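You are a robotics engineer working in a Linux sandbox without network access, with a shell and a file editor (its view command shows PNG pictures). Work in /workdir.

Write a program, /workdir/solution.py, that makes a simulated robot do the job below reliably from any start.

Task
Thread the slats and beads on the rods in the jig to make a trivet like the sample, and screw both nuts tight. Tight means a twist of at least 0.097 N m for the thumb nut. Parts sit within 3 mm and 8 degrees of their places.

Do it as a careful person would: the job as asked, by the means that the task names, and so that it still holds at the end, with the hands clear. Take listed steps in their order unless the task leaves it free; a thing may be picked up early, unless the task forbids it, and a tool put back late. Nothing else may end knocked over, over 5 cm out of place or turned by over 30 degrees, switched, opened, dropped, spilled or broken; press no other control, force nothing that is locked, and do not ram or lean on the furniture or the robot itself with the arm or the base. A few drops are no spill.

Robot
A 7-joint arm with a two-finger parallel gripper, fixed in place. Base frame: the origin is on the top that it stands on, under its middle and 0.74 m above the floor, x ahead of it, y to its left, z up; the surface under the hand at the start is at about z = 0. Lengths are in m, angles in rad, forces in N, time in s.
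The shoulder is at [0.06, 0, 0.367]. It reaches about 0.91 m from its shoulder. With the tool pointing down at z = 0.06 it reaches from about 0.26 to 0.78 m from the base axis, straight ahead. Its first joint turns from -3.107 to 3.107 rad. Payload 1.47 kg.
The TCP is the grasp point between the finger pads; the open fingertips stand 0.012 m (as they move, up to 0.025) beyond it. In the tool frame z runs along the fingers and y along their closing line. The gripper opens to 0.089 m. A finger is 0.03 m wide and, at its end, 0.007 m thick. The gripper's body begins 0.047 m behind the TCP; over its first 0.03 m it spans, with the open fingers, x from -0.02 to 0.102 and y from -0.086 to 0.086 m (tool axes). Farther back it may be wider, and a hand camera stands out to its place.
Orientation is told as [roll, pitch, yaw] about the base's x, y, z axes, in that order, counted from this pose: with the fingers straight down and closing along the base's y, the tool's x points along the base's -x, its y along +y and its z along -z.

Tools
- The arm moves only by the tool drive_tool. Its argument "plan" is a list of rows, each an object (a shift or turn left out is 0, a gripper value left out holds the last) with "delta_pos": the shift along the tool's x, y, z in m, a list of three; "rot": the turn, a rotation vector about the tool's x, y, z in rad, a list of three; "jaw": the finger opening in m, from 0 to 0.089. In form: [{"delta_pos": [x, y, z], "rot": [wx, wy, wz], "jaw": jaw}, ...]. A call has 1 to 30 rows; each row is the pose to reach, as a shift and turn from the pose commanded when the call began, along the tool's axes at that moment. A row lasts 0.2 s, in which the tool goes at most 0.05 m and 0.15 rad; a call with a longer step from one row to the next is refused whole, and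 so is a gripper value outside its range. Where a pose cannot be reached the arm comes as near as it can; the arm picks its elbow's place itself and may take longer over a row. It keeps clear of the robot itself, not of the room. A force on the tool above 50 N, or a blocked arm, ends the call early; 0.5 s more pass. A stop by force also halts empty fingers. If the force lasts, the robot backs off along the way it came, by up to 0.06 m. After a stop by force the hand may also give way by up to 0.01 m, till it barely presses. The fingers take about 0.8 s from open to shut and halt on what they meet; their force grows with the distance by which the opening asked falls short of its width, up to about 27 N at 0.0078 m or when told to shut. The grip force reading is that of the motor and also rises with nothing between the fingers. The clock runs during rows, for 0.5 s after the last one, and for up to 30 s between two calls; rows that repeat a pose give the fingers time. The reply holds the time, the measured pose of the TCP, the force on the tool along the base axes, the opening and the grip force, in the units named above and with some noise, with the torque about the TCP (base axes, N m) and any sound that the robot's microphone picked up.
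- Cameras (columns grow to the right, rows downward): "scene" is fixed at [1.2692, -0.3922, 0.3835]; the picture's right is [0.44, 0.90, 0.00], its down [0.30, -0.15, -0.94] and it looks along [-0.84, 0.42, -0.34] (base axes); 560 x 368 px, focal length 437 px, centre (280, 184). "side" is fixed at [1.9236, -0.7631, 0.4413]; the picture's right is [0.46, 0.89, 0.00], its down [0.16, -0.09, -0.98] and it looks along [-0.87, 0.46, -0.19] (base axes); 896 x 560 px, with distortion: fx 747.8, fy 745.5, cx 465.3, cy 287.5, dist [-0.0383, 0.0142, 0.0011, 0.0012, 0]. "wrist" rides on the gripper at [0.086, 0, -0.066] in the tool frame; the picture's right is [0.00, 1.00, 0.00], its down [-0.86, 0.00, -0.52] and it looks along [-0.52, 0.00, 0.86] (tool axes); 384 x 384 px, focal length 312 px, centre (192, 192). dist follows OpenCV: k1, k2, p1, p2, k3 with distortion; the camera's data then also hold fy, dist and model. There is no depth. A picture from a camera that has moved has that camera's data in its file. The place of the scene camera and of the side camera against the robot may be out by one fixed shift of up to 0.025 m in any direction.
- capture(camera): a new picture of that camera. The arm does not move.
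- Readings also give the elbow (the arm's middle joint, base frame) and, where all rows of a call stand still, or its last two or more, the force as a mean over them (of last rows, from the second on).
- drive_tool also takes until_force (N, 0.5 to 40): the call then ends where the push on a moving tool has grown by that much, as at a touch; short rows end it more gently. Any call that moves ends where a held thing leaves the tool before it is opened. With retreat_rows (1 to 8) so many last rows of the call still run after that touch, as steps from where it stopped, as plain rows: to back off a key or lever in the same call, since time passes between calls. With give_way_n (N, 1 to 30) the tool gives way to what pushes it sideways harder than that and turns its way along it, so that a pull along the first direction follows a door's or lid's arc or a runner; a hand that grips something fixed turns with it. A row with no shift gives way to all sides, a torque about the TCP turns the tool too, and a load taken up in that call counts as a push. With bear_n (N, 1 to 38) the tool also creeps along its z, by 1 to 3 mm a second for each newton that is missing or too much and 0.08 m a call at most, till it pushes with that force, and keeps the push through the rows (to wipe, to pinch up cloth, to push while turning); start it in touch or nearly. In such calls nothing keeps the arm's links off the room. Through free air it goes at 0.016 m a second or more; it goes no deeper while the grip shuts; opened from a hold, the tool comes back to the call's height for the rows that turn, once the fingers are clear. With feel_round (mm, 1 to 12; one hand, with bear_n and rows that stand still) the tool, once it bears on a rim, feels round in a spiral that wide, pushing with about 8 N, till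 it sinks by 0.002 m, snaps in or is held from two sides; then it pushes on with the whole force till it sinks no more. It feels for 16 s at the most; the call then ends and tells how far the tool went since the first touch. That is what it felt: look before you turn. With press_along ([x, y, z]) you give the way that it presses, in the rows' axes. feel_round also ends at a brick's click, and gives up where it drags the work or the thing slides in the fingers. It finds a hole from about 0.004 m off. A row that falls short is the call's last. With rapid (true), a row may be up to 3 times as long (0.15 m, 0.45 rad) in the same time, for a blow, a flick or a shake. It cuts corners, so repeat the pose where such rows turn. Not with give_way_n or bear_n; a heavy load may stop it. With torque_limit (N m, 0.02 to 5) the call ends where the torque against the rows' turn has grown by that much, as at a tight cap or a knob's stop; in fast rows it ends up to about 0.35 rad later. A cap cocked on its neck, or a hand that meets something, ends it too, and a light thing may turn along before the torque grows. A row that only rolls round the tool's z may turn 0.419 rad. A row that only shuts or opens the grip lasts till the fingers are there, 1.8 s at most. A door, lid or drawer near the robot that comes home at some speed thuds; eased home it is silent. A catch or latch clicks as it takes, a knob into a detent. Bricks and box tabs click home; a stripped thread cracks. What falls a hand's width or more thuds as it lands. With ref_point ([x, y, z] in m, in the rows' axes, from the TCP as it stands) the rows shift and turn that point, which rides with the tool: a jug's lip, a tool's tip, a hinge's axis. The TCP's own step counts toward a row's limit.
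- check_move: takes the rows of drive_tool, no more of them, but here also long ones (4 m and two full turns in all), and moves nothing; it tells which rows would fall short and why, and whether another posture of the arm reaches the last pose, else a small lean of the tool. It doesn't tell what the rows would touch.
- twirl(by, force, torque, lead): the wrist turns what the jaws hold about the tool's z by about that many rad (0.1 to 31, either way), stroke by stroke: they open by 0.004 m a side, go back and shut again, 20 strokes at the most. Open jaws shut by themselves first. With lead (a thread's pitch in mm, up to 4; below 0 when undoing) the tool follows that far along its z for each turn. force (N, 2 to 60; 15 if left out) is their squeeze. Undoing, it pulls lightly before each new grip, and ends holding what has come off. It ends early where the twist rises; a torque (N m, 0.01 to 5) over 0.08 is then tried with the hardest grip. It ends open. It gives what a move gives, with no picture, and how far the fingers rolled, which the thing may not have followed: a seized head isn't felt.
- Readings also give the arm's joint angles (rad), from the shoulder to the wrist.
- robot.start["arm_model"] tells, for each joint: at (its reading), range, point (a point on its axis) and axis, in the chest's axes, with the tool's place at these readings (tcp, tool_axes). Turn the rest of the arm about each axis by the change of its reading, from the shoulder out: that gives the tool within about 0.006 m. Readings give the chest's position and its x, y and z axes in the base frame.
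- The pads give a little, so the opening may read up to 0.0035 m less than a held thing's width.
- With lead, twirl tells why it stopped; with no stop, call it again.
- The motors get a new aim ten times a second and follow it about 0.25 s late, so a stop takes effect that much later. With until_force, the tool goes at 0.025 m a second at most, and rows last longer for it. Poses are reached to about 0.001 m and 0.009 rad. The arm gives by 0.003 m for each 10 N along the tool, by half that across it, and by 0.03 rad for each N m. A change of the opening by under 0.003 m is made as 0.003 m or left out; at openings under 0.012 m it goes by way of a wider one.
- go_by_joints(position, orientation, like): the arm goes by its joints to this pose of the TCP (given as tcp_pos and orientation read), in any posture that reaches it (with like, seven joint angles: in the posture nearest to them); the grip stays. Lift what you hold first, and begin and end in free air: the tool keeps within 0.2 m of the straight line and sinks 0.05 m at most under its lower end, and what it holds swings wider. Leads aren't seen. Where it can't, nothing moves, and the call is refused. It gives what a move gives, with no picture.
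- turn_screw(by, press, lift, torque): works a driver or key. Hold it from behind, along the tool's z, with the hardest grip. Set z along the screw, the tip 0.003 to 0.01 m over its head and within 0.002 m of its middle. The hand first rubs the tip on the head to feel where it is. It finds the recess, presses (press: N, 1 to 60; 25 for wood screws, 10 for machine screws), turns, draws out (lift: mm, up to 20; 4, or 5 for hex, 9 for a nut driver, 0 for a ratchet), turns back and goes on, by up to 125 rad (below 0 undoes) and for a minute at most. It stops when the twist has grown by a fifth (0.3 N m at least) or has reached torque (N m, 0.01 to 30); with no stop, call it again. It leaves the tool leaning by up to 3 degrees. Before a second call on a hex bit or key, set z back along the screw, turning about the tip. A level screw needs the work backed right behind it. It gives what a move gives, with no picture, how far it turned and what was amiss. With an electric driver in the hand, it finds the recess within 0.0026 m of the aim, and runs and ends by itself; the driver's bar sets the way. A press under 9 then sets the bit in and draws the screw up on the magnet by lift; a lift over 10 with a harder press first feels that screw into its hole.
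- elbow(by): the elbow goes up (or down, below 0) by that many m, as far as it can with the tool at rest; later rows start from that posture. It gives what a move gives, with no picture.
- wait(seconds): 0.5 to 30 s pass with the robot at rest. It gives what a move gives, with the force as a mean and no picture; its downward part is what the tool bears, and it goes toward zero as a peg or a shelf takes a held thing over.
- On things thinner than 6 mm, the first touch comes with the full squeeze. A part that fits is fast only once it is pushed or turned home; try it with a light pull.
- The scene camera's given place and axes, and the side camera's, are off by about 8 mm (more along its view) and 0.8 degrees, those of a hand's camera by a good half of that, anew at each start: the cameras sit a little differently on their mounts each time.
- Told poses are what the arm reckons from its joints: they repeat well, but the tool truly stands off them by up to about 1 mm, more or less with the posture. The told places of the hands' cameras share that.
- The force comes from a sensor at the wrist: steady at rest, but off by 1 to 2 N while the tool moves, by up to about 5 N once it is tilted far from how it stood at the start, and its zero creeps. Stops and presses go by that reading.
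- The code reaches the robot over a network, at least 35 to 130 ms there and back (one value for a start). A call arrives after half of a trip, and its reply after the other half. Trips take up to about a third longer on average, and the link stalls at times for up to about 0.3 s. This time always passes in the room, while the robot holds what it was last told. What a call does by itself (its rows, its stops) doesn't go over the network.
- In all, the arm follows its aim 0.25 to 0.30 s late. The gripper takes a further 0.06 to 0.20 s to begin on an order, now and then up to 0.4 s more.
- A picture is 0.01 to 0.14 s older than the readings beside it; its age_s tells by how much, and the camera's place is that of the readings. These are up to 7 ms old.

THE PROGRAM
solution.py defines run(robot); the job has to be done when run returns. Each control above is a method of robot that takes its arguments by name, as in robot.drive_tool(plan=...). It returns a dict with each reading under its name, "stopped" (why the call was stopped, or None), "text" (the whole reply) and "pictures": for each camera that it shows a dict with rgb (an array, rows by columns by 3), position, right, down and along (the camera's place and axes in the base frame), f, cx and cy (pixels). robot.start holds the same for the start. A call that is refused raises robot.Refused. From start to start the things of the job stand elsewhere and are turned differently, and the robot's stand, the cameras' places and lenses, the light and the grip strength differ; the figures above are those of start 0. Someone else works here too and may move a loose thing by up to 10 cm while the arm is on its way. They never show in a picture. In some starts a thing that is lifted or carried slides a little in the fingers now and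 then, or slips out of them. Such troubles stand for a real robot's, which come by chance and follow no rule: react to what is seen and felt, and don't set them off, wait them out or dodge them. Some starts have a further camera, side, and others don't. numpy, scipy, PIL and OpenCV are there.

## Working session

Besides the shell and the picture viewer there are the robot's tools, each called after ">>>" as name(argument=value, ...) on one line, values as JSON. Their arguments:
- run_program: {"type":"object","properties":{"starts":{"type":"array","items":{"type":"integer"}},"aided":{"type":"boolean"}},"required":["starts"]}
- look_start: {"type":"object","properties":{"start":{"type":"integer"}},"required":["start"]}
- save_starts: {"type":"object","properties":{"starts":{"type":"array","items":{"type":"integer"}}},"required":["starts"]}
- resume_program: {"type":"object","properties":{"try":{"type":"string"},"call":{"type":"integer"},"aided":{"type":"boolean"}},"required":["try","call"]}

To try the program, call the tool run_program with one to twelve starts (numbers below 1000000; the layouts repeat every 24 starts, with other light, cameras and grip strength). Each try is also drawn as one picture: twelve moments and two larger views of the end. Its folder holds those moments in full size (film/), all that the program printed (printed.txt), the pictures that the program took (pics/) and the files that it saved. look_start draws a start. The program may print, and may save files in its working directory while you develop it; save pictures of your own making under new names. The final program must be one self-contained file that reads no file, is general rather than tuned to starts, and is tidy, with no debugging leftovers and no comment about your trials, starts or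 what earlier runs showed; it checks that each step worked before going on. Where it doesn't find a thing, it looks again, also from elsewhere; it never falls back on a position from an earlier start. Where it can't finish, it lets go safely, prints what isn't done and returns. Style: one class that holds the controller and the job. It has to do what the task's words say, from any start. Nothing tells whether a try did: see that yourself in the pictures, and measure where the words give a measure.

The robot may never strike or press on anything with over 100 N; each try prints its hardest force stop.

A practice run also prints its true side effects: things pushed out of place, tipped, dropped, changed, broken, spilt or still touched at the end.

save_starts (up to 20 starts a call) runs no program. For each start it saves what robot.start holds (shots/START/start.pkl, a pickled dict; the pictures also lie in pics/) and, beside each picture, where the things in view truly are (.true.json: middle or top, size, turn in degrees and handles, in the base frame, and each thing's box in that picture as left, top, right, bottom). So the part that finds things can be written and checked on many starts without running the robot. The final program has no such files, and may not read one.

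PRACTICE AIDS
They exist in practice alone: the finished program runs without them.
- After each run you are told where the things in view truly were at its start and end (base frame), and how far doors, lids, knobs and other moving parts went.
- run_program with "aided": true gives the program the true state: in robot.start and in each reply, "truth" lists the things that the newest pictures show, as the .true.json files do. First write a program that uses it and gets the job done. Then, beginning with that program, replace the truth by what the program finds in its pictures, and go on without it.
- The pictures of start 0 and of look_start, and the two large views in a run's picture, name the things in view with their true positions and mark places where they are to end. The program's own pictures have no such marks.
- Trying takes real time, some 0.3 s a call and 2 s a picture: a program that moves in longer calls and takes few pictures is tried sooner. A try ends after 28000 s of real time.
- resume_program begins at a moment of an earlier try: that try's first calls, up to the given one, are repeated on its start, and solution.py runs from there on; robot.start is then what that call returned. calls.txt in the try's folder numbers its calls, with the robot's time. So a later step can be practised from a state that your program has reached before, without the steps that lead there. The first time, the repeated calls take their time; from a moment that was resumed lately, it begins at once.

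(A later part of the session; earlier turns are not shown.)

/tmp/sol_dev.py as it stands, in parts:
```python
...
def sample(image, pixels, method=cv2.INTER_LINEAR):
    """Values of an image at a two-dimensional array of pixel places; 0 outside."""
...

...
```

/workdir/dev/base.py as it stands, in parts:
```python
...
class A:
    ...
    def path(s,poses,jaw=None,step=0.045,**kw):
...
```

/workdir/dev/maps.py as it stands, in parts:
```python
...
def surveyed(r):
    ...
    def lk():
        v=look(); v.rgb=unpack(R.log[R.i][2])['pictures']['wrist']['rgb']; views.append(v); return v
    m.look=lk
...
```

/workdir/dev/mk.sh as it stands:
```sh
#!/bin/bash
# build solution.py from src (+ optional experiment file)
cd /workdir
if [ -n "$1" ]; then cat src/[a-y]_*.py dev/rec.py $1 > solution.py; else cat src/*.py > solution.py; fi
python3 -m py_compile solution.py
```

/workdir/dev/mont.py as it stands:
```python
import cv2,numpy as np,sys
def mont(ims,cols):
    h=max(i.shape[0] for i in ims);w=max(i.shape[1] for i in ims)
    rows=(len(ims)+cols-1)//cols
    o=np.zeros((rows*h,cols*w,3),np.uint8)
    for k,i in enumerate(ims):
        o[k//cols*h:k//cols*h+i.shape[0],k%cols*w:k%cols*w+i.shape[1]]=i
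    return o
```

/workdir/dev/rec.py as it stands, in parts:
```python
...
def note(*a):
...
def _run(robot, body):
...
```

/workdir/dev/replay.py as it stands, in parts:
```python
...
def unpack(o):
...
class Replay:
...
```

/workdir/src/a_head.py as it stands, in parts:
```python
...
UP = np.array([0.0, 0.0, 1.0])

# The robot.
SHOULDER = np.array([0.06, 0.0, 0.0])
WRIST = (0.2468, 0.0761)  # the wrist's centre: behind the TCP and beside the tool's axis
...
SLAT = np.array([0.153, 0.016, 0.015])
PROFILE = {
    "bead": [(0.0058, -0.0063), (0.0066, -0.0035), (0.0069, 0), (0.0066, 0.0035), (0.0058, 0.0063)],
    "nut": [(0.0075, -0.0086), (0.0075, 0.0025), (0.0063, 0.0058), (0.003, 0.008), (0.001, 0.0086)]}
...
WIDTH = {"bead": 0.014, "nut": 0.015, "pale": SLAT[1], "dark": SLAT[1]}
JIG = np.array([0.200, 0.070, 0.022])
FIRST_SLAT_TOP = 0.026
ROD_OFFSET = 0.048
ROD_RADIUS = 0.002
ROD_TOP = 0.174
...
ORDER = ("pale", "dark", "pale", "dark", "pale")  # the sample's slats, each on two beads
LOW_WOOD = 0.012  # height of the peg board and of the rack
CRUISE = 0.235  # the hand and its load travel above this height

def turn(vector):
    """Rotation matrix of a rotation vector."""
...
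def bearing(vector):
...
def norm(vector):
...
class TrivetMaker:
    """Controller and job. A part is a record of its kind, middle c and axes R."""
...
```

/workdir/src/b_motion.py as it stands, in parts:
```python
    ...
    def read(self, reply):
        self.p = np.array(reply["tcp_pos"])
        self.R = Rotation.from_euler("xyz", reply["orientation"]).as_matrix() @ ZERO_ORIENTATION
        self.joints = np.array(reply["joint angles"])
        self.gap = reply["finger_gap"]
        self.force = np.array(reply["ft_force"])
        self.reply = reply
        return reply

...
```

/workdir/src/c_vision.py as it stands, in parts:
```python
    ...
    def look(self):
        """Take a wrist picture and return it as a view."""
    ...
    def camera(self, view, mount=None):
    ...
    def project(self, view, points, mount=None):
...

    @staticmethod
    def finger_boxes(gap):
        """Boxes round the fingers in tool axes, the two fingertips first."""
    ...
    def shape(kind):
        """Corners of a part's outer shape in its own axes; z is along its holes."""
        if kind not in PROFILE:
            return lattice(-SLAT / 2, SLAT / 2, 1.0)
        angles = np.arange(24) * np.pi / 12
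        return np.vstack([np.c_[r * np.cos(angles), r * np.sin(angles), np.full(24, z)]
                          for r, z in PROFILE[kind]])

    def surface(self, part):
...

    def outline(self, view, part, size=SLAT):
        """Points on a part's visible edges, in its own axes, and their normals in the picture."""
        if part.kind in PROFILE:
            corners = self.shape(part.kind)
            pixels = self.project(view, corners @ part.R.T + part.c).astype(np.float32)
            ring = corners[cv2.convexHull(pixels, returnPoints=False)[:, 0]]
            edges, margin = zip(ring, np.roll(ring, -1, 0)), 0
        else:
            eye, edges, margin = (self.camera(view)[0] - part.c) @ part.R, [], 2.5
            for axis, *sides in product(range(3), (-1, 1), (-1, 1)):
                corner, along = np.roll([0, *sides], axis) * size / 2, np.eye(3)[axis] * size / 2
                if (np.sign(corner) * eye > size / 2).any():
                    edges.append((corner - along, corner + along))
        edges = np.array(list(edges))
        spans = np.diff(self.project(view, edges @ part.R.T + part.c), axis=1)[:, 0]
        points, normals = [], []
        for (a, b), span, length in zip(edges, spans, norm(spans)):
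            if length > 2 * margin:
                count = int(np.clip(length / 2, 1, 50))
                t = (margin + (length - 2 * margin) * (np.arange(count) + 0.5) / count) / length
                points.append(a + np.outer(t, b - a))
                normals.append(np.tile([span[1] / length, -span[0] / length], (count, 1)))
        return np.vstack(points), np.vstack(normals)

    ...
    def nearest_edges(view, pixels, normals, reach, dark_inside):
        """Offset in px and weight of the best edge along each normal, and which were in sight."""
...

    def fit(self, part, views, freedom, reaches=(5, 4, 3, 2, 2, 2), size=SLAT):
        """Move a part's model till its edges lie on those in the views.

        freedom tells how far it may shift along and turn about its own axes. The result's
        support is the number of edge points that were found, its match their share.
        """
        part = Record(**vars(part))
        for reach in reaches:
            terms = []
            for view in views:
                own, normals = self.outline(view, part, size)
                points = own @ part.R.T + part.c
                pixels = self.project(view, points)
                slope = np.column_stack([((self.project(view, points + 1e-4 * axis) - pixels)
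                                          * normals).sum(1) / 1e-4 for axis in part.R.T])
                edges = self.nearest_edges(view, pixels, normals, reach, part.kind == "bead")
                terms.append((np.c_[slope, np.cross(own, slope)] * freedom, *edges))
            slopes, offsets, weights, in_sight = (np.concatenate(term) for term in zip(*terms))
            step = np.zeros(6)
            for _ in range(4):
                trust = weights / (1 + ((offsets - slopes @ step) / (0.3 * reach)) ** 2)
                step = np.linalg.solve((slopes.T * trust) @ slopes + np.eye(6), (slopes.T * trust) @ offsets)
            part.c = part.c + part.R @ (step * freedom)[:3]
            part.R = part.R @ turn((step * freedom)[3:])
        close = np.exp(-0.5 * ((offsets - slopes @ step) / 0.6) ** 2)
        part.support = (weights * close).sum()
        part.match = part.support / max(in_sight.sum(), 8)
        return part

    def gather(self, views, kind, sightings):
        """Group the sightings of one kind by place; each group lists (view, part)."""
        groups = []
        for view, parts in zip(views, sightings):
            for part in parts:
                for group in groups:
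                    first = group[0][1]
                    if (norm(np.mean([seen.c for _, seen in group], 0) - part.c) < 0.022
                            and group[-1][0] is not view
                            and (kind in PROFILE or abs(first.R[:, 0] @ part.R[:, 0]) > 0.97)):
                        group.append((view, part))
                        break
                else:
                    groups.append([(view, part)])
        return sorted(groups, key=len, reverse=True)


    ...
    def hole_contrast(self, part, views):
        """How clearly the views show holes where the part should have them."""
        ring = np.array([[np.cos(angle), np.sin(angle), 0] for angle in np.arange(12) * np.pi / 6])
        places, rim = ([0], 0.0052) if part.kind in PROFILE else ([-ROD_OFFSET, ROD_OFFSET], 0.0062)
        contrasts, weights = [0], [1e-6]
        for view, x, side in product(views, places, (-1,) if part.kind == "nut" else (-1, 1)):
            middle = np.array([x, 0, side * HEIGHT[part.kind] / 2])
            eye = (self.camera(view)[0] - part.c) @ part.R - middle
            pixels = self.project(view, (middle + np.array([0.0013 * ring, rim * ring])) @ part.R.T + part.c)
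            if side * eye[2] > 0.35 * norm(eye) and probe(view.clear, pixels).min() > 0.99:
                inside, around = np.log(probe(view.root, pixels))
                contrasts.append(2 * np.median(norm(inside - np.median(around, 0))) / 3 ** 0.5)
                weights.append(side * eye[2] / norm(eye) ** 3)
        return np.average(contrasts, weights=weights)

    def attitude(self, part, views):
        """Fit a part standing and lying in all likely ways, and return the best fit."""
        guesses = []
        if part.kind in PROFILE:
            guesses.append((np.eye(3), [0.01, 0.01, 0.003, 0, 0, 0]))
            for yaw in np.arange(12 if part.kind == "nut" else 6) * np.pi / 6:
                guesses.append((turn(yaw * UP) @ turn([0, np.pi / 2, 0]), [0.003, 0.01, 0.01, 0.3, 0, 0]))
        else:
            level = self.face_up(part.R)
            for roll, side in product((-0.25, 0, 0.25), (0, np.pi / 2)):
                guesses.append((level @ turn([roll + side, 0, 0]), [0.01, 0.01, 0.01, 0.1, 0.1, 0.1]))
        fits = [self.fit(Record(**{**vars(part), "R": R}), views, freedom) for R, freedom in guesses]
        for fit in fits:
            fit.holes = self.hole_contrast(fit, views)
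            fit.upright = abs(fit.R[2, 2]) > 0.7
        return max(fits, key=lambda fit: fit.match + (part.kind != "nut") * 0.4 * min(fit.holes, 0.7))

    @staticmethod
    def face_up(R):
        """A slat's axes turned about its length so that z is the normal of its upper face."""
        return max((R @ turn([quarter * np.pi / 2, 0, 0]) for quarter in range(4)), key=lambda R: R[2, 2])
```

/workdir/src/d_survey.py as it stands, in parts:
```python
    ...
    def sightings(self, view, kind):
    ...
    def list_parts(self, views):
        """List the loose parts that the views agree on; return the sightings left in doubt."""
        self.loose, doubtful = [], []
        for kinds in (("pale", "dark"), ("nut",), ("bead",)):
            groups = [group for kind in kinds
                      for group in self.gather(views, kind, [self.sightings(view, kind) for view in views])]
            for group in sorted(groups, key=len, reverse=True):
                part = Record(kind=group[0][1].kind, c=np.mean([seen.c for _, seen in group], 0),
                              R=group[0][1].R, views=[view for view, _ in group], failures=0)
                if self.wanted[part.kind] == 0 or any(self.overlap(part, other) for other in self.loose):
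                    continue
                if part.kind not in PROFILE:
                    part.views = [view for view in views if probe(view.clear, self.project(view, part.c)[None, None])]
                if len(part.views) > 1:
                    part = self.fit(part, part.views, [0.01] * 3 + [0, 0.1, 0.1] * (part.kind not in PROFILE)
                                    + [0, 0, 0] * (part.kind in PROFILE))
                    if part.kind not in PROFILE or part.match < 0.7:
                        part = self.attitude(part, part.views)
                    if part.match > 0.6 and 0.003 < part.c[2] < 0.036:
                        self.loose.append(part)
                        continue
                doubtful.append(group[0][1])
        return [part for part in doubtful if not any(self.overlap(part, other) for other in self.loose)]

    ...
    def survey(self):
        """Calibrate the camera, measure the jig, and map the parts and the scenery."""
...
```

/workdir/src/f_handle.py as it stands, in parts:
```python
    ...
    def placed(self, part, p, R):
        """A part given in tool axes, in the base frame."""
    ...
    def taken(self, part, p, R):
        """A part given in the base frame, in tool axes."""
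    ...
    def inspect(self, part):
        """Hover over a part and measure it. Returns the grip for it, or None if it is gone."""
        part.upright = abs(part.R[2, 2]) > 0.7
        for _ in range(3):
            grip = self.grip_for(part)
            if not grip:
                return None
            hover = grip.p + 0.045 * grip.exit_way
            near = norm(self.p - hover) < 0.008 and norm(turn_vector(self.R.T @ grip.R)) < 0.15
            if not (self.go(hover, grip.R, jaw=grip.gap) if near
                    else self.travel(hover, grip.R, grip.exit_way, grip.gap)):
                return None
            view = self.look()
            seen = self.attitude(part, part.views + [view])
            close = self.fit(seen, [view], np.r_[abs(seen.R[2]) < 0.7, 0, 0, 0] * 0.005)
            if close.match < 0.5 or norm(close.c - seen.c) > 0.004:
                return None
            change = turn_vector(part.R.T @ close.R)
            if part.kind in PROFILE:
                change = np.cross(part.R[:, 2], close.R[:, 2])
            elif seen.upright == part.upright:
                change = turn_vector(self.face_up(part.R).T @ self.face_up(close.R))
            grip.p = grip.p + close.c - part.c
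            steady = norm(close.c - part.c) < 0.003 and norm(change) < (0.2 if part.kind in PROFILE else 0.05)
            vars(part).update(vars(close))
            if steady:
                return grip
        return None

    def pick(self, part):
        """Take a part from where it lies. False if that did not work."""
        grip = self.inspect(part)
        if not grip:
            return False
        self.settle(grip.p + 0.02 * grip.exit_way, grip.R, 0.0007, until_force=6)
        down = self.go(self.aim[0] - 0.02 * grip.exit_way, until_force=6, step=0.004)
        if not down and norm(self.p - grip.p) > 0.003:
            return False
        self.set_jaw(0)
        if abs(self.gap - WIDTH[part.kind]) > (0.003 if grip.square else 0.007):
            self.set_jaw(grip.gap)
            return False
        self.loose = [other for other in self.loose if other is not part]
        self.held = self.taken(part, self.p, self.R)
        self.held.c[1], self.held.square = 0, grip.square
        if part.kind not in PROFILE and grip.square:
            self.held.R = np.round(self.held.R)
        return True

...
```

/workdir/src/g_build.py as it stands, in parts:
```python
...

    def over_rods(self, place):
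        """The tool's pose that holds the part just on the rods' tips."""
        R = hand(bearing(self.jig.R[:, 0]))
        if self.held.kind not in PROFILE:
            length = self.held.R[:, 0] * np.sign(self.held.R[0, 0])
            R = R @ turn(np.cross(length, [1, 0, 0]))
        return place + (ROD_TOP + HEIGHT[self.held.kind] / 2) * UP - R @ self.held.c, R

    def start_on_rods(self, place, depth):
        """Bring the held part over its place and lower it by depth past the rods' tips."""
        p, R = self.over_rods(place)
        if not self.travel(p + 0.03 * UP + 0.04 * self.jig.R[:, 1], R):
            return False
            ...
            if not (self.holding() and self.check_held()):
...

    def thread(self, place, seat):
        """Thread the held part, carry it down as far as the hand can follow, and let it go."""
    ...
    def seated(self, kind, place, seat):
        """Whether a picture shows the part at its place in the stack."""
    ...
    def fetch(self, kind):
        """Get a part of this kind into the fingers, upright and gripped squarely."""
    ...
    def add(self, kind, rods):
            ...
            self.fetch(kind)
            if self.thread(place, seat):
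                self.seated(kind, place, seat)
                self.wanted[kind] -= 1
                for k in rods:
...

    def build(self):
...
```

```bash
cd /workdir && head -75 runs/011_start1/notes.txt | cut -c1-200
```

```text
#34 measure_jig([12], [6]) -> None mount [  5.5   0.2  -6.9   1.3 -10.2  -3.6] rods [431.3 -72.    0. ] [527.2 -71.6   0. ] 
 #38 views_of([490.6 -27.7   8.6]) -> [namespace(p=array([ 0.52072568, -0.0557  
#56 take_stock([16]) -> None 
      pale[601.9  63.9   6.5] t2 m0.82 h0.96 v14
      pale[ 619.1 -165.9    6.2] t0 m0.83 h0.93 v13
      pale[ 760.2 -263.1    3.8] t5 m0.80 h0.80 v8
      dark[824.9  13.2  13.8] t6 m0.83 h1.01 v8
      dark[771.3 104.4   7. ] t4 m0.80 h0.77 v8
      nut[ 504.8 -167.8    7.8] t0 m0.78 h-1.00 v13
      bead[389.2  -5.6   6.4] t0 m0.86 h-1.00 v18
      bead[335.8  71.7   6.6] t0 m0.80 h-1.00 v18
      bead[392.6  65.9   6.4] t0 m0.82 h-1.00 v17
      bead[ 348.  -113.4    6.1] t0 m0.83 h-1.00 v17
      bead[ 439.6 -187.1    5.8] t0 m0.87 h-1.00 v13
      bead[500.5  97.2   6. ] t0 m0.85 h-1.00 v12
      bead[300. -22.  18.] t0 m0.81 h-1.00 v12
      bead[ 388.2 -198.9    6. ] t0 m0.85 h-1.00 v11
      bead[ 303.4 -258.7    6. ] t0 m0.84 h-1.00 v7
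      bead[ 183.4 -282.5    8.5] t0 m0.86 h-1.00 v4 [26s]
   #56 best_pose(<generator object TrivetMaker.round_grip, [27461]) -> pose[389.  -6.  28.] tilt 0 gap 28 cost 0.5 room 5.3 sq True  
  #58 inspect(bead[389.3  -4.9   6.1] t0 m0.73 h0.97 v18) -> pose[389.  -5.  28.] tilt 0 gap 28 cost 0.5 room 5.3 sq True  
 #64 pick(bead[389.3  -4.9   6.1] t0 m0.73 h0.97 v18) -> True gap 13.9 held bead[ 0.   0.  22.3] t0 m0.73 h0.97 v18 
   #66 check_held() -> False bead[ 0.   0.  22.3] t0 m0.73 h0.97 v18 
  #66 start_on_rods([431.3 -72.    0. ], 0.0050) -> False  
 #66 thread([431.3 -72.    0. ], 0.0260) -> False  
  #66 best_pose(<generator object TrivetMaker.clear_spot, [27461]) -> pose[440.  20.  29.] tilt 0 gap 34 cost 0.2 room 19.4 sq None  
    #68 drive stopped at [440.4  20.4  29.4] aim [439.92  20.    24.67] F [ 0.4 -0.3  0.6] stopped in row 8: the force on the tool changed by as much as was asked; the commanded pos
 #69 put_down() -> None  
  #91 views_of([490.6 -27.4   8.6]) -> [namespace(p=array([ 0.52087196, -0.0553  
  #95 views_of([375.3 -51.7   6.3]) -> [namespace(p=array([ 0.40268334, -0.0832  
  #99 views_of([ 182.7 -282.7    6.3]) -> [namespace(p=array([ 0.17197253, -0.3227  
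 #117 take_stock([9]) -> None 
      pale[601.8  63.6   6.4] t0 m0.76 h0.95 v11
      pale[ 618.8 -166.2    6.1] t4 m0.74 h0.92 v10
      pale[ 760.2 -263.1    7.9] t8 m0.80 h0.76 v7
      dark[771.7 104.5   6.2] t1 m0.76 h0.71 v6
      dark[825.2  13.2  13.6] t5 m0.78 h0.80 v7
      nut[ 504.3 -167.9    7.4] t0 m0.72 h-1.00 v11
      bead[439.3  21.    5.9] t0 m0.83 h-1.00 v14
      bead[392.5  66.1   5.6] t0 m0.82 h-1.00 v14
      bead[335.6  72.    5.7] t0 m0.80 h-1.00 v14
      bead[ 347.8 -113.3    5.9] t0 m0.81 h-1.00 v13
      bead[500.3  97.3   4.8] t0 m0.84 h-1.00 v11
      bead[ 439.4 -187.1    6. ] t0 m0.85 h-1.00 v9
      bead[ 387.8 -198.7    6.4] t0 m0.87 h-1.00 v9
      bead[299.8 -21.6  17.7] t0 m0.82 h-1.00 v9
      bead[ 303.1 -258.3    6.2] t0 m0.86 h-1.00 v8
      bead[ 181.7 -282.2    5.8] t0 m0.90 h-1.00 v4 [30s]
   #117 best_pose(<generator object TrivetMaker.round_grip, [27353]) -> pose[439.  21.  28.] tilt 0 gap 28 cost 0.0 room 20.0 sq True  
  #119 inspect(bead[439.9  20.4   5.3] t0 m0.83 h0.86 v14) -> pose[440.  20.  27.] tilt 0 gap 28 cost 0.0 room 20.0 sq True  
 #123 pick(bead[439.9  20.4   5.3] t0 m0.83 h0.86 v14) -> True gap 13.9 held bead[-0.   0.  21.9] t0 m0.83 h0.86 v14 
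   #125 check_held() -> True bead[-0.4 -0.  21.9] t0 m0.44 h0.86 v14 
    #130 drive stopped at [432.4 -72.6 199.4] aim [431.88 -71.85 197.57] F [-0.1 -0.4  0.3] stopped in row 6: the force on the tool changed by as much as was asked; the commanded pos
   #132 check_held() -> True bead[-0.7 -0.  21.9] t0 m0.51 h0.86 v14 
  #138 start_on_rods([431.3 -72.    0. ], 0.0050) -> True  
 #141 thread([431.3 -72.    0. ], 0.0260) -> True  
 #142 seated(bead, [431.3 -72.    0. ], 0.0260) -> True  
#142 add(bead, [0]) -> None  [33s]
   #142 best_pose(<generator object TrivetMaker.round_grip, [27359]) -> pose[ 439. -187.   28.] tilt 0 gap 28 cost 0.0 room 20.0 sq True  
  #144 inspect(bead[ 439.5 -187.7    4.6] t0 m0.83 h0.79 v9) -> pose[ 439. -188.   27.] tilt 0 gap 28 cost 0.0 room 20.0 sq True  
 #148 pick(bead[ 439.5 -187.7    4.6] t0 m0.83 h0.79 v9) -> True gap 13.6 held bead[ 0.4  0.  22.7] t0 m0.83 h0.79 v9 
   #150 check_held() -> True bead[ 0.6  0.  22.7] t0 m0.55 h0.79 v9 
  #153 start_on_rods([527.2 -71.6   0. ], 0.0050) -> True  
 #156 thread([527.2 -71.6   0. ], 0.0260) -> True  
 #157 seated(bead, [527.2 -71.6   0. ], 0.0260) -> True  
#157 add(bead, [1]) -> None  
   #157 best_pose(<generator object TrivetMaker.slat_grips, [26927]) -> pose[ 620. -166.   30.] tilt 4 gap 30 cost 1.5 room 20.0 sq True  
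  #159 inspect(pale[ 619.6 -166.5    6.8] t1 m0.92 h1.10 v10) -> pose[ 621. -166.   31.] tilt 4 gap 30 cost 1.5 room 20.0 sq True  
 #163 pick(pale[ 619.6 -166.5    6.8] t1 m0.92 h1.10 v10) -> True gap 16.1 held pale[-0.1  0.  24.1] t0 m0.92 h1.10 v10 
   #165 check_held() -> True pale[3.1 1.4 5.5] t8 m0.74 h1.10 v10 
  #168 start_on_rods([479.2 -71.8   0. ], 0.0050) -> True  
    #169 drive stopped at [475.6 -68.  114.8] aim [475.4  -70.47 113.47] F [1.  3.3 0. ] stopped in row 14: the force on the tool changed by as much as was asked; the commanded po
 #171 thread([479.2 -71.8   0. ], 0.0386) -> True  
 #172 seated(pale, [479.2 -71.8   0. ], 0.0386) -> False  
#172 add(pale, [0, 1]) -> None  
```

```bash
cd /workdir && cat > dev/dbg.py <<'E'
from maps import *
import os
def state(r,fresh=False):
    """maker after calibration (cached) and a function giving the view of call i"""
    R=Replay(r); f=f'/tmp/state_{r}.pkl'
    m=TrivetMaker(R)
    if os.path.exists(f) and not fresh: vars(m).update(pickle.load(open(f,'rb')))
    else:
        m.take_stock=lambda v: None
        m.survey(); del m.take_stock
        pickle.dump({k:v for k,v in vars(m).items() if k!='robot'},open(f,'wb'))
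    def view(i):
        j=max(k for k in range(i) if 'finger_gap' in R.log[k][2]); m.read(R.log[j][2])
        pic=unpack(R.log[i][2])['pictures']['wrist']; v=m.view(pic); v.rgb=pic['rgb']; v.i=i; return v
    m.log=R.log; m.caps=[i for i,l in enumerate(R.log) if l[0]=='capture']
    return m,view
def over(m,v,parts,k=3,w=60,at=None):
    c=m.project(v,parts[0].c) if at is None else np.array(at); x0,y0=(c-w).round().astype(int)
    rgb=v.rgb.copy(); rgb[~v.clear]=rgb[~v.clear]*0.75+[0,0,30]
    im=cv2.resize(cv2.getRectSubPix(rgb,(2*w+1,2*w+1),(float(x0+w),float(y0+w)))[...,::-1],None,fx=k,fy=k,interpolation=cv2.INTER_CUBIC)
    im=(255*(im/255.)**0.7).astype(np.uint8)
    for p,col in zip(parts,((0,0,255),(0,255,0),(255,255,0))):
        own,_=m.outline(v,p)
        for q in m.project(v,own@p.R.T+p.c): cv2.circle(im,tuple(((q-[x0,y0]+0.5)*k).astype(int)),1,col,-1)
    cv2.putText(im,str(v.i),(3,14),0,0.5,(0,255,255),1)
    return im
def save(ims,cols,name='dbg'): cv2.imwrite(f'/workdir/view/{name}.png',mont(ims,cols))
np.set_printoptions(precision=2,suppress=True,linewidth=180)
E
cat > dev/t8.py <<'E'
from dbg import *
m,view=state('011_start1')
ims=[]
for i in (66,125,150):
    v=view(i); p=m.placed(Record(kind='bead',c=np.array([0,0,.022]),R=np.diag([1.,-1,-1])),v.p,v.R); ims.append(over(m,v,[p],4,48))
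v=view(38); ims.append(over(m,v,[Record(kind='nut',c=np.array([.492,-.027,.0086]),R=np.eye(3))],4,48))
v=view(165); p=m.placed(Record(kind='pale',c=np.array([0,0,.0225]),R=np.diag([1.,-1,-1])),v.p,v.R); ims.append(over(m,v,[p],1,191,(191,191)))
v=view(159); ims.append(over(m,v,[Record(kind='pale',c=np.array([.6196,-.1665,.0075]),R=turn(np.radians(101)*UP))],1,191,(191,191)))
v=view(172); ims.append(over(m,v,[Record(kind='pale',c=np.array([.4792,-.0718,.046]),R=m.jig.R)],1,191,(191,191)))
v=view(142); ims.append(over(m,v,[Record(kind='bead',c=np.array([.4313,-.072,.033]),R=m.jig.R)],4,48))
save(ims,4)
E
cd dev && python3 t8.py
```

```text
(no output)
```

View /workdir/view/dbg.png

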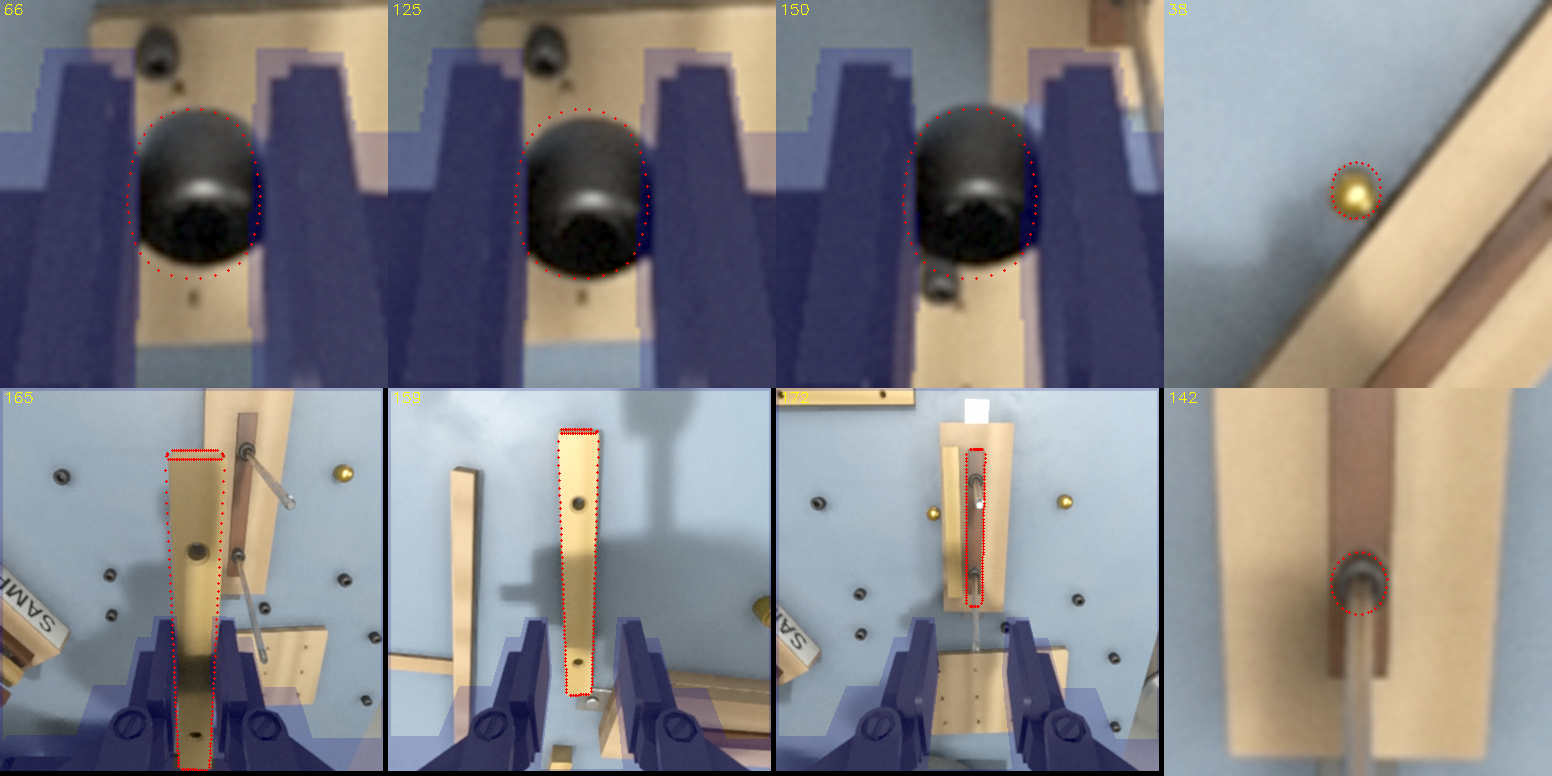

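```bash
cd /workdir && python3 - <<'E'
s=open('src/c_vision.py').read()
a=s.index("    def outline(");b=s.index("    @staticmethod\n    def nearest_edges")
s=s[:a]+'''    def outline(self, view, part, size=SLAT, holes=False):
        """Points on a part's visible edges, in its own axes, and their normals in the picture."""
        if part.kind in PROFILE:
            corners = self.shape(part.kind)
            pixels = self.project(view, corners @ part.R.T + part.c).astype(np.float32)
            ring = corners[cv2.convexHull(pixels, returnPoints=False)[:, 0]]
            edges = [(a, b, 0) for a, b in zip(ring, np.roll(ring, -1, 0))]
        else:
            eye, edges = (self.camera(view)[0] - part.c) @ part.R, []
            for axis, *sides in product(range(3), (-1, 1), (-1, 1)):
                corner, along = np.roll([0, *sides], axis) * size / 2, np.eye(3)[axis] * size / 2
                if (np.sign(corner) * eye > size / 2).any():
                    edges.append((corner - along, corner + along, 2.5))
            for x in (-ROD_OFFSET, ROD_OFFSET) * holes:
                ring = HOLE_RADIUS * CIRCLE + [x, 0, np.sign(eye[2]) * size[2] / 2]
                edges += [(a, b, 0) for a, b in zip(ring, np.roll(ring, -1, 0))]
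        starts, ends, margins = map(np.array, zip(*edges))
        spans = np.subtract(*self.project(view, np.array([ends, starts]) @ part.R.T + part.c))
        lengths = np.maximum(norm(spans), 1e-6)
        counts = np.clip(lengths / 2, 1, 50).astype(int) * (lengths > 2 * margins)
        edge = np.repeat(np.arange(len(edges)), counts)
        share = (np.arange(len(edge)) - (np.cumsum(counts) - counts)[edge] + 0.5) / counts[edge]
        share += (1 - 2 * share) * (margins / lengths)[edge]
        return (starts[edge] + share[:, None] * (ends - starts)[edge],
                (spans[:, ::-1] * [1, -1] / lengths[:, None])[edge])

'''+s[b:]
s=s.replace('''        angles = np.arange(24) * np.pi / 12
        return np.vstack([np.c_[r * np.cos(angles), r * np.sin(angles), np.full(24, z)]
                          for r, z in PROFILE[kind]])
''','''        return np.vstack([radius * CIRCLE + height * UP for radius, height in PROFILE[kind]])
''')
a=s.index("    def fit(");b=s.index("    def gather(")
s=s[:a]+'''    def fit(self, part, views, freedom, reaches=(5, 4, 3, 2, 2), **model):
        """Move a part's model till its edges lie on those in the views.

        freedom tells how far it may shift along and turn about its own axes; a round outline
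        may also swell by a little, as blur makes it. The result's support is the number of
        edge points that were found, its match their share.
        """
        part, swell = Record(**vars(part)), 0.15 * (part.kind in PROFILE)
        for reach in reaches:
            terms = []
            for view in views:
                own, normals = self.outline(view, part, **model)
                if len(own):
                    points = own @ part.R.T + part.c
                    pixels = self.project(view, points)
                    moved = self.project(view, points + 1e-4 * part.R.T[:, None])
                    slope = ((moved - pixels) * normals).sum(-1).T / 1e-4
                    slope = np.c_[np.c_[slope, np.cross(own, slope)] * freedom, np.full(len(own), swell)]
                    terms.append((slope, *self.nearest_edges(view, pixels, normals, reach, part.kind == "bead")))
            if not terms:
                return Record(**{**vars(part), "support": 0, "match": 0})
            slopes, offsets, weights, in_sight = (np.concatenate(term) for term in zip(*terms))
            step = np.zeros(7)
            for _ in range(4):
                trust = weights / (1 + ((offsets - slopes @ step) / (0.3 * reach)) ** 2)
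                step = np.linalg.solve((slopes.T * trust) @ slopes + np.eye(7), (slopes.T * trust) @ offsets)
            part.c = part.c + part.R @ (step[:3] * freedom[:3])
            part.R = part.R @ turn(step[3:6] * freedom[3:])
        part.support = (weights * np.exp(-0.5 * ((offsets - slopes @ step) / 0.6) ** 2)).sum()
        part.match = part.support / max(in_sight.sum(), 8)
        return part

'''+s[b:]
s=s.replace('''        ring = np.array([[np.cos(angle), np.sin(angle), 0] for angle in np.arange(12) * np.pi / 6])
''','')
s=s.replace("np.array([0.0013 * ring, rim * ring])","np.array([0.0013 * CIRCLE, rim * CIRCLE])")
a=s.index("    def attitude(");b=s.index("    @staticmethod\n    def face_up")
s=s[:a]+'''    def attitude(self, part, views):
        """Fit a part as it may stand or lie, and return the best fit."""
        fit = self.round_attitude if part.kind in PROFILE else self.slat_attitude
        part = fit(part, sorted(views, key=lambda view: norm(self.camera(view)[0] - part.c))[:6])
        part.upright = abs(part.R[2, 2]) > 0.7
        return part

    def rested(self, part, R, supports):
        """The part with these axes, set on the support that is nearest to its underside."""
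        part = Record(**{**vars(part), "R": R})
        rises = np.array(supports) - self.surface(part)[:, 2].min()
        rise = rises[abs(rises).argmin()]
        part.c = part.c + rise * UP * (abs(rise) < 0.005)
        return part

    def round_attitude(self, part, views):
        supports = (0, BOARD_TOP, JIG[2])
        fits = [self.fit(self.rested(part, np.eye(3), supports), views, [0.01, 0.01, 0, 0, 0, 0])]
        for yaw in np.arange(12 if part.kind == "nut" else 6) * np.pi / 6:
            lying = self.rested(part, turn(yaw * UP) @ turn([0, np.pi / 2, 0]), supports)
            fits.append(self.fit(lying, views, [0, 0.01, 0.01, 0.3, 0, 0], (4, 2, 2)))
        for fit in fits:
            fit.holes = self.hole_contrast(fit, views)
        return max(fits, key=lambda fit: fit.match + 0.4 * min(fit.holes, 0.7) * (part.kind == "bead"))

    def slat_attitude(self, part, views):
        fits = [self.fit(Record(**{**vars(part), "R": self.face_up(part.R) @ turn([roll, 0, 0])}),
                         views, [0.01, 0.01, 0.01, 0.1, 0.1, 0.1]) for roll in (-0.25, 0, 0.25)]
        part = max(fits, key=lambda fit: fit.match)
        level = self.rested(part, turn(bearing(part.R[:, 0]) * UP), (0, RAIL_TOP, BOARD_TOP, JIG[2]))
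        level = self.fit(level, views, [0.01, 0.01, 0, 0, 0, 0.1])
        if abs(part.R[2, 0]) < 0.035 and level.match > part.match - 0.1:
            part = level
        else:
            part = self.rested(part, self.face_up(part.R), (0,))
        part.holes = self.hole_contrast(part, views)
        if part.holes < 0.35:
            part.R = part.R @ turn([np.pi / 2, 0, 0])
        return part

'''+s[b:]
open('src/c_vision.py','w').write(s)

s=open('src/a_head.py').read()
s=s.replace("""LOW_WOOD = 0.012  # height of the peg board and of the rack
""","""BOARD_TOP = 0.012  # the peg board
RAIL_TOP = 0.010  # the rack
""")
s=s.replace("""ROD_RADIUS =""","""HOLE_RADIUS = 0.0033
ROD_RADIUS =""")
s=s.replace("""
# The robot.""","""CIRCLE = np.array([[np.cos(angle), np.sin(angle), 0] for angle in np.arange(24) * np.pi / 12])

# The robot.""")
s=s.replace("""(0.0058, -0.0063), (0.0066, -0.0035), (0.0069, 0), (0.0066, 0.0035), (0.0058, 0.0063)],""","""(0.0050, -0.0063), (0.0062, -0.0050), (0.0069, -0.0015), (0.0069, 0.0015),
             (0.0062, 0.0050), (0.0050, 0.0063)],""")
open('src/a_head.py','w').write(s)
s=open('src/d_survey.py').read()
s=s.replace("LOW_WOOD","BOARD_TOP")
s=s.replace("""                    part = self.fit(part, part.views, [0.01] * 3 + [0, 0.1, 0.1] * (part.kind not in PROFILE)
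                                    + [0, 0, 0] * (part.kind in PROFILE))
                    if part.kind not in PROFILE or part.match < 0.7:
                        part = self.attitude(part, part.views)
""","""                    turning = 0 if part.kind in PROFILE else 0.1
                    part = self.fit(part, part.views, [0.01, 0.01, 0.01, 0, turning, turning])
                    if part.match > 0.3 and 0 < part.c[2] < 0.04:
                        part = self.attitude(part, part.views)
""")
open('src/d_survey.py','w').write(s)
E
cat > dev/t9.py <<'E'
from dbg import *
import time
m,view=state('011_start1',True)
print(m.mount*1000,m.sample.c,m.sample.match)
views=[view(i) for i in m.caps if i<=38]
t=time.time(); d=m.list_parts(views); print(time.time()-t)
for p in m.loose: print(p.kind,p.c*1000,'t%.0f'%np.degrees(np.arccos(min(1,abs(p.R[2,2])))),'m%.2f h%.2f'%(p.match,p.holes),len(p.views))
print([(p.kind,(p.c[:2]*1000).round().tolist()) for p in d])
for g in m.gather(views,'nut',[m.sightings(v,'nut') for v in views])[:3]:
    p=Record(kind='nut',c=np.mean([s.c for _,s in g],0),R=np.eye(3)); vs=[v for v,_ in g]
    q=m.fit(p,vs,[.01]*3+[0]*3); a=m.attitude(q,vs); print(len(g),q.c*1000,q.match,a.match,[round(m.fit(q,[v],[.01,.01,0,0,0,0]).match,2) for v in vs])
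for i in (66,125,132,150):
    v=view(i); p=m.placed(Record(kind='bead',c=np.array([0,0,.022]),R=np.diag([1.,-1,-1])),v.p,v.R)
    q=m.fit(p,[v],[.01,.001,0,0,0,0],(8,5,3,2,2)); print(m.taken(q,v.p,v.R).c*1000,q.match,q.support)
v=view(165); ims=[]
for x,pt in ((0,0),(0,.07),(0,-.07),(.004,0),(-.004,0)):
    p=m.placed(Record(kind='pale',c=np.array([x,0,.0225]),R=np.diag([1.,-1,-1])@turn([0,pt,0])),v.p,v.R)
    q=m.fit(p,[v],[.01,.0005,.003,0,.1,.005],(6,4,3,2,2),holes=True); h=m.taken(q,v.p,v.R); print(h.c*1000,np.degrees(h.R[:,0]),q.match,q.support)
    ims.append(over(m,v,[q],1,191,(191,191)))
save(ims[:4],4)
E
cd dev && python3 t9.py
```

```text
[  5.39   0.18  -7.1    1.61 -10.09  -3.37] [0.36 0.2  0.  ] 0.7405921163057075
6.597986221313477
pale [ 619.04 -166.04    7.5 ] t0 m0.84 h0.92 9
pale [601.77  63.75   7.5 ] t0 m0.86 h0.92 9
pale [ 760.15 -262.44    7.5 ] t0 m0.85 h0.78 5
dark [771.48 103.84   7.5 ] t0 m0.79 h0.79 5
dark [825.11  12.98  14.92] t6 m0.87 h1.00 4
nut [ 504.82 -167.53    8.6 ] t0 m0.91 h0.00 9
nut [490.8  -26.51   8.6 ] t0 m0.76 h0.00 8
bead [ 348.02 -113.29    6.3 ] t0 m0.87 h0.94 14
bead [389.04  -5.48   6.3 ] t0 m0.93 h0.66 13
bead [335.77  71.73   6.3 ] t0 m0.94 h0.92 13
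bead [392.52  65.98   6.3 ] t0 m0.92 h0.80 12
bead [ 439.67 -186.98    6.3 ] t0 m0.90 h0.65 11
bead [500.59  97.19   6.3 ] t0 m0.93 h0.61 9
bead [ 388.15 -198.81    6.3 ] t0 m0.91 h0.77 9
bead [300.1  -21.98  18.3 ] t0 m0.94 h0.80 7
bead [ 303.52 -258.49    6.3 ] t0 m0.90 h0.69 5
bead [ 181.99 -282.95    6.3 ] t0 m0.91 h0.82 3
[('bead', [375.0, -52.0]), ('bead', [117.0, -317.0]), ('bead', [48.0, -180.0]), ('bead', [687.0, -118.0]), ('bead', [297.0, 135.0]), ('bead', [294.0, 2.0]), ('bead', [322.0, -314.0]), ('bead', [383.0, -314.0])]
9 [ 504.78 -167.64    8.22] 0.8812783991448695 0.9119726828735201 [np.float64(0.85), np.float64(0.7), np.float64(0.71), np.float64(0.82), np.float64(0.92), np.float64(0.93), np.float64(0.92), np.float64(0.9), np.float64(0.91)]
8 [490.13 -27.52   5.28] 0.626377087067436 0.7581048102190632 [np.float64(0.68), np.float64(0.72), np.float64(0.75), np.float64(0.67), np.float64(0.4), np.float64(0.37), np.float64(0.82), np.float64(0.49)]
2 [ 819.2  -259.06   16.47] 0.5306751723910612 0.6155695172681527 [np.float64(0.56), np.float64(0.55)]
[ 0.66  0.63 22.  ] 0.9637158289104109 15.419453262566574
[-0.86  0.6  22.  ] 0.9368327513675261 14.989324021880417
[-1.09  0.54 22.  ] 0.9195170780501944 14.712273248803111
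[ 0.86  0.56 22.  ] 0.9003703941134139 13.505555911701208
[-0.05  0.74 23.67] [57.29  0.05 -0.79] 0.5920456840809273 103.01594903008134
[ 0.18  0.83 22.17] [57.23 -0.08  2.64] 0.6533610622635077 98.65752040178965
[-0.13  0.72 25.32] [57.27  0.07 -1.62] 0.6064606471258316 104.91769195276886
[ 4.    0.78 21.74] [57.3   0.06 -0.15] 0.3927907486997363 62.8465197919578
[-2.95  0.64 23.48] [57.27  0.19 -1.73] 0.5116276316414168 83.39530395755094
```

```bash
cd /workdir/dev && cat > t10.py <<'E'
from dbg import *
m,view=state('011_start1')
v=view(165); ims=[]
print(m.log[163][2]['orientation'])
p=m.placed(Record(kind='pale',c=np.array([0,0,.0225]),R=np.diag([1.,-1,-1])@turn([0,.07,0])),v.p,v.R)
q=m.fit(p,[v],[.01,.0005,.003,0,.1,.005],(6,4,3,2,2,2,2,2),holes=True); h=m.taken(q,v.p,v.R); print(h.c*1000,np.degrees(h.R[:,0]),q.match,q.support)
o=m.outline; m.outline=lambda v,p: o(v,p,holes=True)
for at in ((196,100),(196,190),(196,330)): ims.append(over(m,v,[q],4,60,at))
save(ims,3)
E
python3 t10.py
```

```text
[0.058, 0.0, 1.762]
[ 0.19  0.86 22.09] [57.23 -0.11  2.72] 0.6489302558935898 97.98846863993205
```

View /workdir/view/dbg.png

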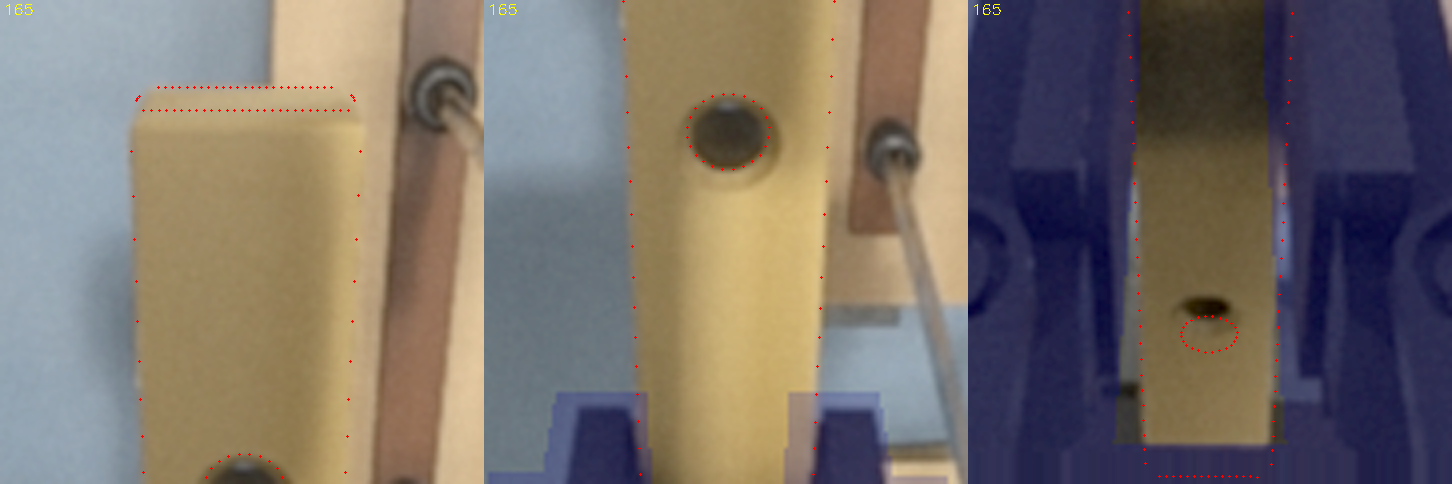

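```bash
cd /workdir && python3 - <<'E'
s=open('src/c_vision.py').read()
s=s.replace("[x, 0, np.sign(eye[2]) * size[2] / 2]","[x, 0, np.sign(eye[2]) * (size[2] / 2 - 0.0008)]")
open('src/c_vision.py','w').write(s)
s=open('src/a_head.py').read()
s=s.replace("HOLE_RADIUS = 0.0033","HOLE_RADIUS = 0.0030").replace("FIRST_SLAT_TOP = 0.026","FIRST_SLAT_TOP = 0.0265")
open('src/a_head.py','w').write(s)

s=open('src/f_handle.py').read()
s=s.replace("""            seen = self.attitude(part, part.views + [view])
            close = self.fit(seen, [view], np.r_[abs(seen.R[2]) < 0.7, 0, 0, 0] * 0.005)
""","""            seen = self.attitude(part, part.views + [view])
            close = self.fit(seen, [view], np.r_[abs(seen.R[2]) < 0.7, 0, 0, 0] * 0.005, (3, 2, 2))
""")
s=s.replace("""            grip.p = grip.p + close.c - part.c
            steady = norm(close.c - part.c) < 0.003 and norm(change) < (0.2 if part.kind in PROFILE else 0.05)
""","""            grip.p = grip.p + close.c - part.c
            steady = (norm(close.c - part.c) < 0.003 and close.upright == part.upright
                      and norm(change) < (0.2 if part.kind in PROFILE else 0.04))
""")
s=s.replace("""        part.upright = abs(part.R[2, 2]) > 0.7
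""","")
s=s.replace("""        if abs(self.gap - WIDTH[part.kind]) > (0.003 if grip.square else 0.007):
""","""        if not -0.003 < self.gap - WIDTH[part.kind] < 0.007:
""")
s=s.replace("""        self.held.c[1], self.held.square = 0, grip.square
        if part.kind not in PROFILE and grip.square:
""","""        self.held.c[1] = 0
        self.held.square = grip.square and self.gap < WIDTH[part.kind] + 0.0013
        if part.kind not in PROFILE and self.held.square:
""")
open('src/f_handle.py','w').write(s)

s=open('src/g_build.py').read()
a=s.index("        view = self.look()\n        part = self.placed");b=s.index("    def over_rods")
s=s[:a]+'''        view = self.look()
        part = self.placed(self.held, view.p, view.R)
        if part.kind in PROFILE:
            part.R = view.R * [1, -1, -1]
            best = self.fit(part, [view], [0.01, 0.001, 0, 0, 0, 0], (10, 6, 3, 2, 2))
        else:
            best = self.fit(part, [view], [0.01, 0.0005, 0.001, 0, 0, 0.005], holes=True)
            for x, pitch in product((0, -0.004, 0.004, -0.008, 0.008), (0, -0.06, 0.06, -0.12, 0.12)):
                if best.match > 0.62:
                    break
                slid = Record(**{**vars(part), "c": part.c + x * part.R[:, 0], "R": part.R @ turn([0, pitch, 0])})
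                slid = self.fit(slid, [view], [0.01, 0.0005, 0.003, 0, 0.1, 0.005], holes=True)
                best = slid if slid.support > 1.1 * best.support else best
        if best.match > 0.5:
            self.held = self.taken(best, view.p, view.R)
        return best.match > 0.5

'''+s[b:]
s=s.replace("p + 0.03 * UP + 0.04 * self.jig.R[:, 1], R)","p + 0.03 * UP - 0.07 * self.jig.R[:, 1], R)")
s=s.replace("""            if self.thread(place, seat):
                self.seated(kind, place, seat)
""","""            if self.thread(place, seat) and self.seated(kind, place, seat):
""")
open('src/g_build.py','w').write(s)
E
cat > dev/e4.py <<'E'
def body(m):
    m.survey(); m.build()
    m.fetch('nut'); note('nut fetched at call',len(m.rec.log)-1)
def run(robot): _run(robot,body)
E
dev/mk.sh dev/e4.py; cd dev; python3 t9.py | tail -5
```

```text
[-0.04  0.75 23.31] [57.3   0.01 -0.05] 0.6921038336004258 109.35240570886728
[ 0.28  0.84 21.5 ] [57.26 -0.1   2.09] 0.6512511733296272 98.99017834610333
[-0.15  0.71 24.81] [57.28  0.07 -1.19] 0.657857040524353 115.12498209176178
[ 3.27  0.62 25.44] [57.24 -0.18  2.53] 0.3503952714370456 53.96087180130502
[-2.9   0.69 23.31] [57.27  0.11 -1.79] 0.5422197975571971 87.29738740670872
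```

>>> run_program(starts=[1], aided=true)

```text
start 1: the program ran to its end; ended at 971 s after 513 calls; force stops 0; side effects: none; picture: runs/012_start1/film.png
truly, at the start (base frame, m): black bead middle [0.389, -0.2, 0.006], turned -42.0 degrees; black bead middle [0.304, -0.259, 0.006], turned 152.0 degrees; pale slat middle [0.761, -0.263, 0.008], turned 4.0 degrees; black bead middle [0.441, -0.188, 0.006], turned -135.0 degrees; black bead middle [0.393, 0.066, 0.006], turned 100.0 degrees; dark slat middle [0.773, 0.105, 0.008], turned -18.0 degrees; black bead middle [0.337, 0.072, 0.006], turned 82.0 degrees; black bead middle [0.39, -0.006, 0.006], turned -20.0 degrees; pale slat middle [0.62, -0.166, 0.008], turned 101.0 degrees; black bead middle [0.349, -0.114, 0.006], turned -112.0 degrees; black bead middle [0.502, 0.097, 0.006], turned 152.0 degrees; dark slat middle [0.827, 0.013, 0.015], turned -10.0 degrees; black bead middle [0.182, -0.284, 0.006], turned -90.0 degrees; black bead middle [0.301, -0.022, 0.018], turned 20.0 degrees; pale slat middle [0.603, 0.064, 0.008], turned 91.0 degrees; thumb nut middle [0.492, -0.027, 0.009], turned 68.0 degrees
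truly, at the end (base frame, m): black bead middle [0.432, -0.072, 0.074], turned -21.0 degrees; black bead middle [0.304, -0.259, 0.006], turned 152.0 degrees; pale slat middle [0.761, -0.263, 0.008], turned 4.0 degrees; black bead middle [0.432, -0.072, 0.046], turned -106.0 degrees; black bead middle [0.432, -0.072, 0.087], turned 87.0 degrees; dark slat middle [0.773, 0.105, 0.008], turned -18.0 degrees; black bead middle [0.432, -0.071, 0.124], turned 68.0 degrees; black bead middle [0.431, -0.072, 0.033], turned -83.0 degrees; pale slat middle [0.48, -0.072, 0.056], turned 180.0 degrees; black bead middle [0.528, -0.072, 0.033], turned -98.0 degrees; black bead middle [0.432, -0.072, 0.099], turned 147.0 degrees; dark slat middle [0.827, 0.013, 0.015], turned -10.0 degrees; black bead middle [0.182, -0.284, 0.006], turned -90.0 degrees; black bead middle [0.432, -0.072, 0.112], turned 24.0 degrees; pale slat middle [0.603, 0.064, 0.008], turned 91.0 degrees; thumb nut middle [0.492, -0.027, 0.009], turned 68.0 degrees
EXC , in build
    self.add("bead", [0])
    ~~~~~~~~^^^^^^^^^^^^^
  File "solution.py", line 1177, in g
    try: o = f(*a, **k)
             ~^^^^^^^^^
  File "solution.py", line 1132, in add
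    raise RuntimeError(f"a {kind} part could not be threaded")
RuntimeError: a bead part could not be threaded
```

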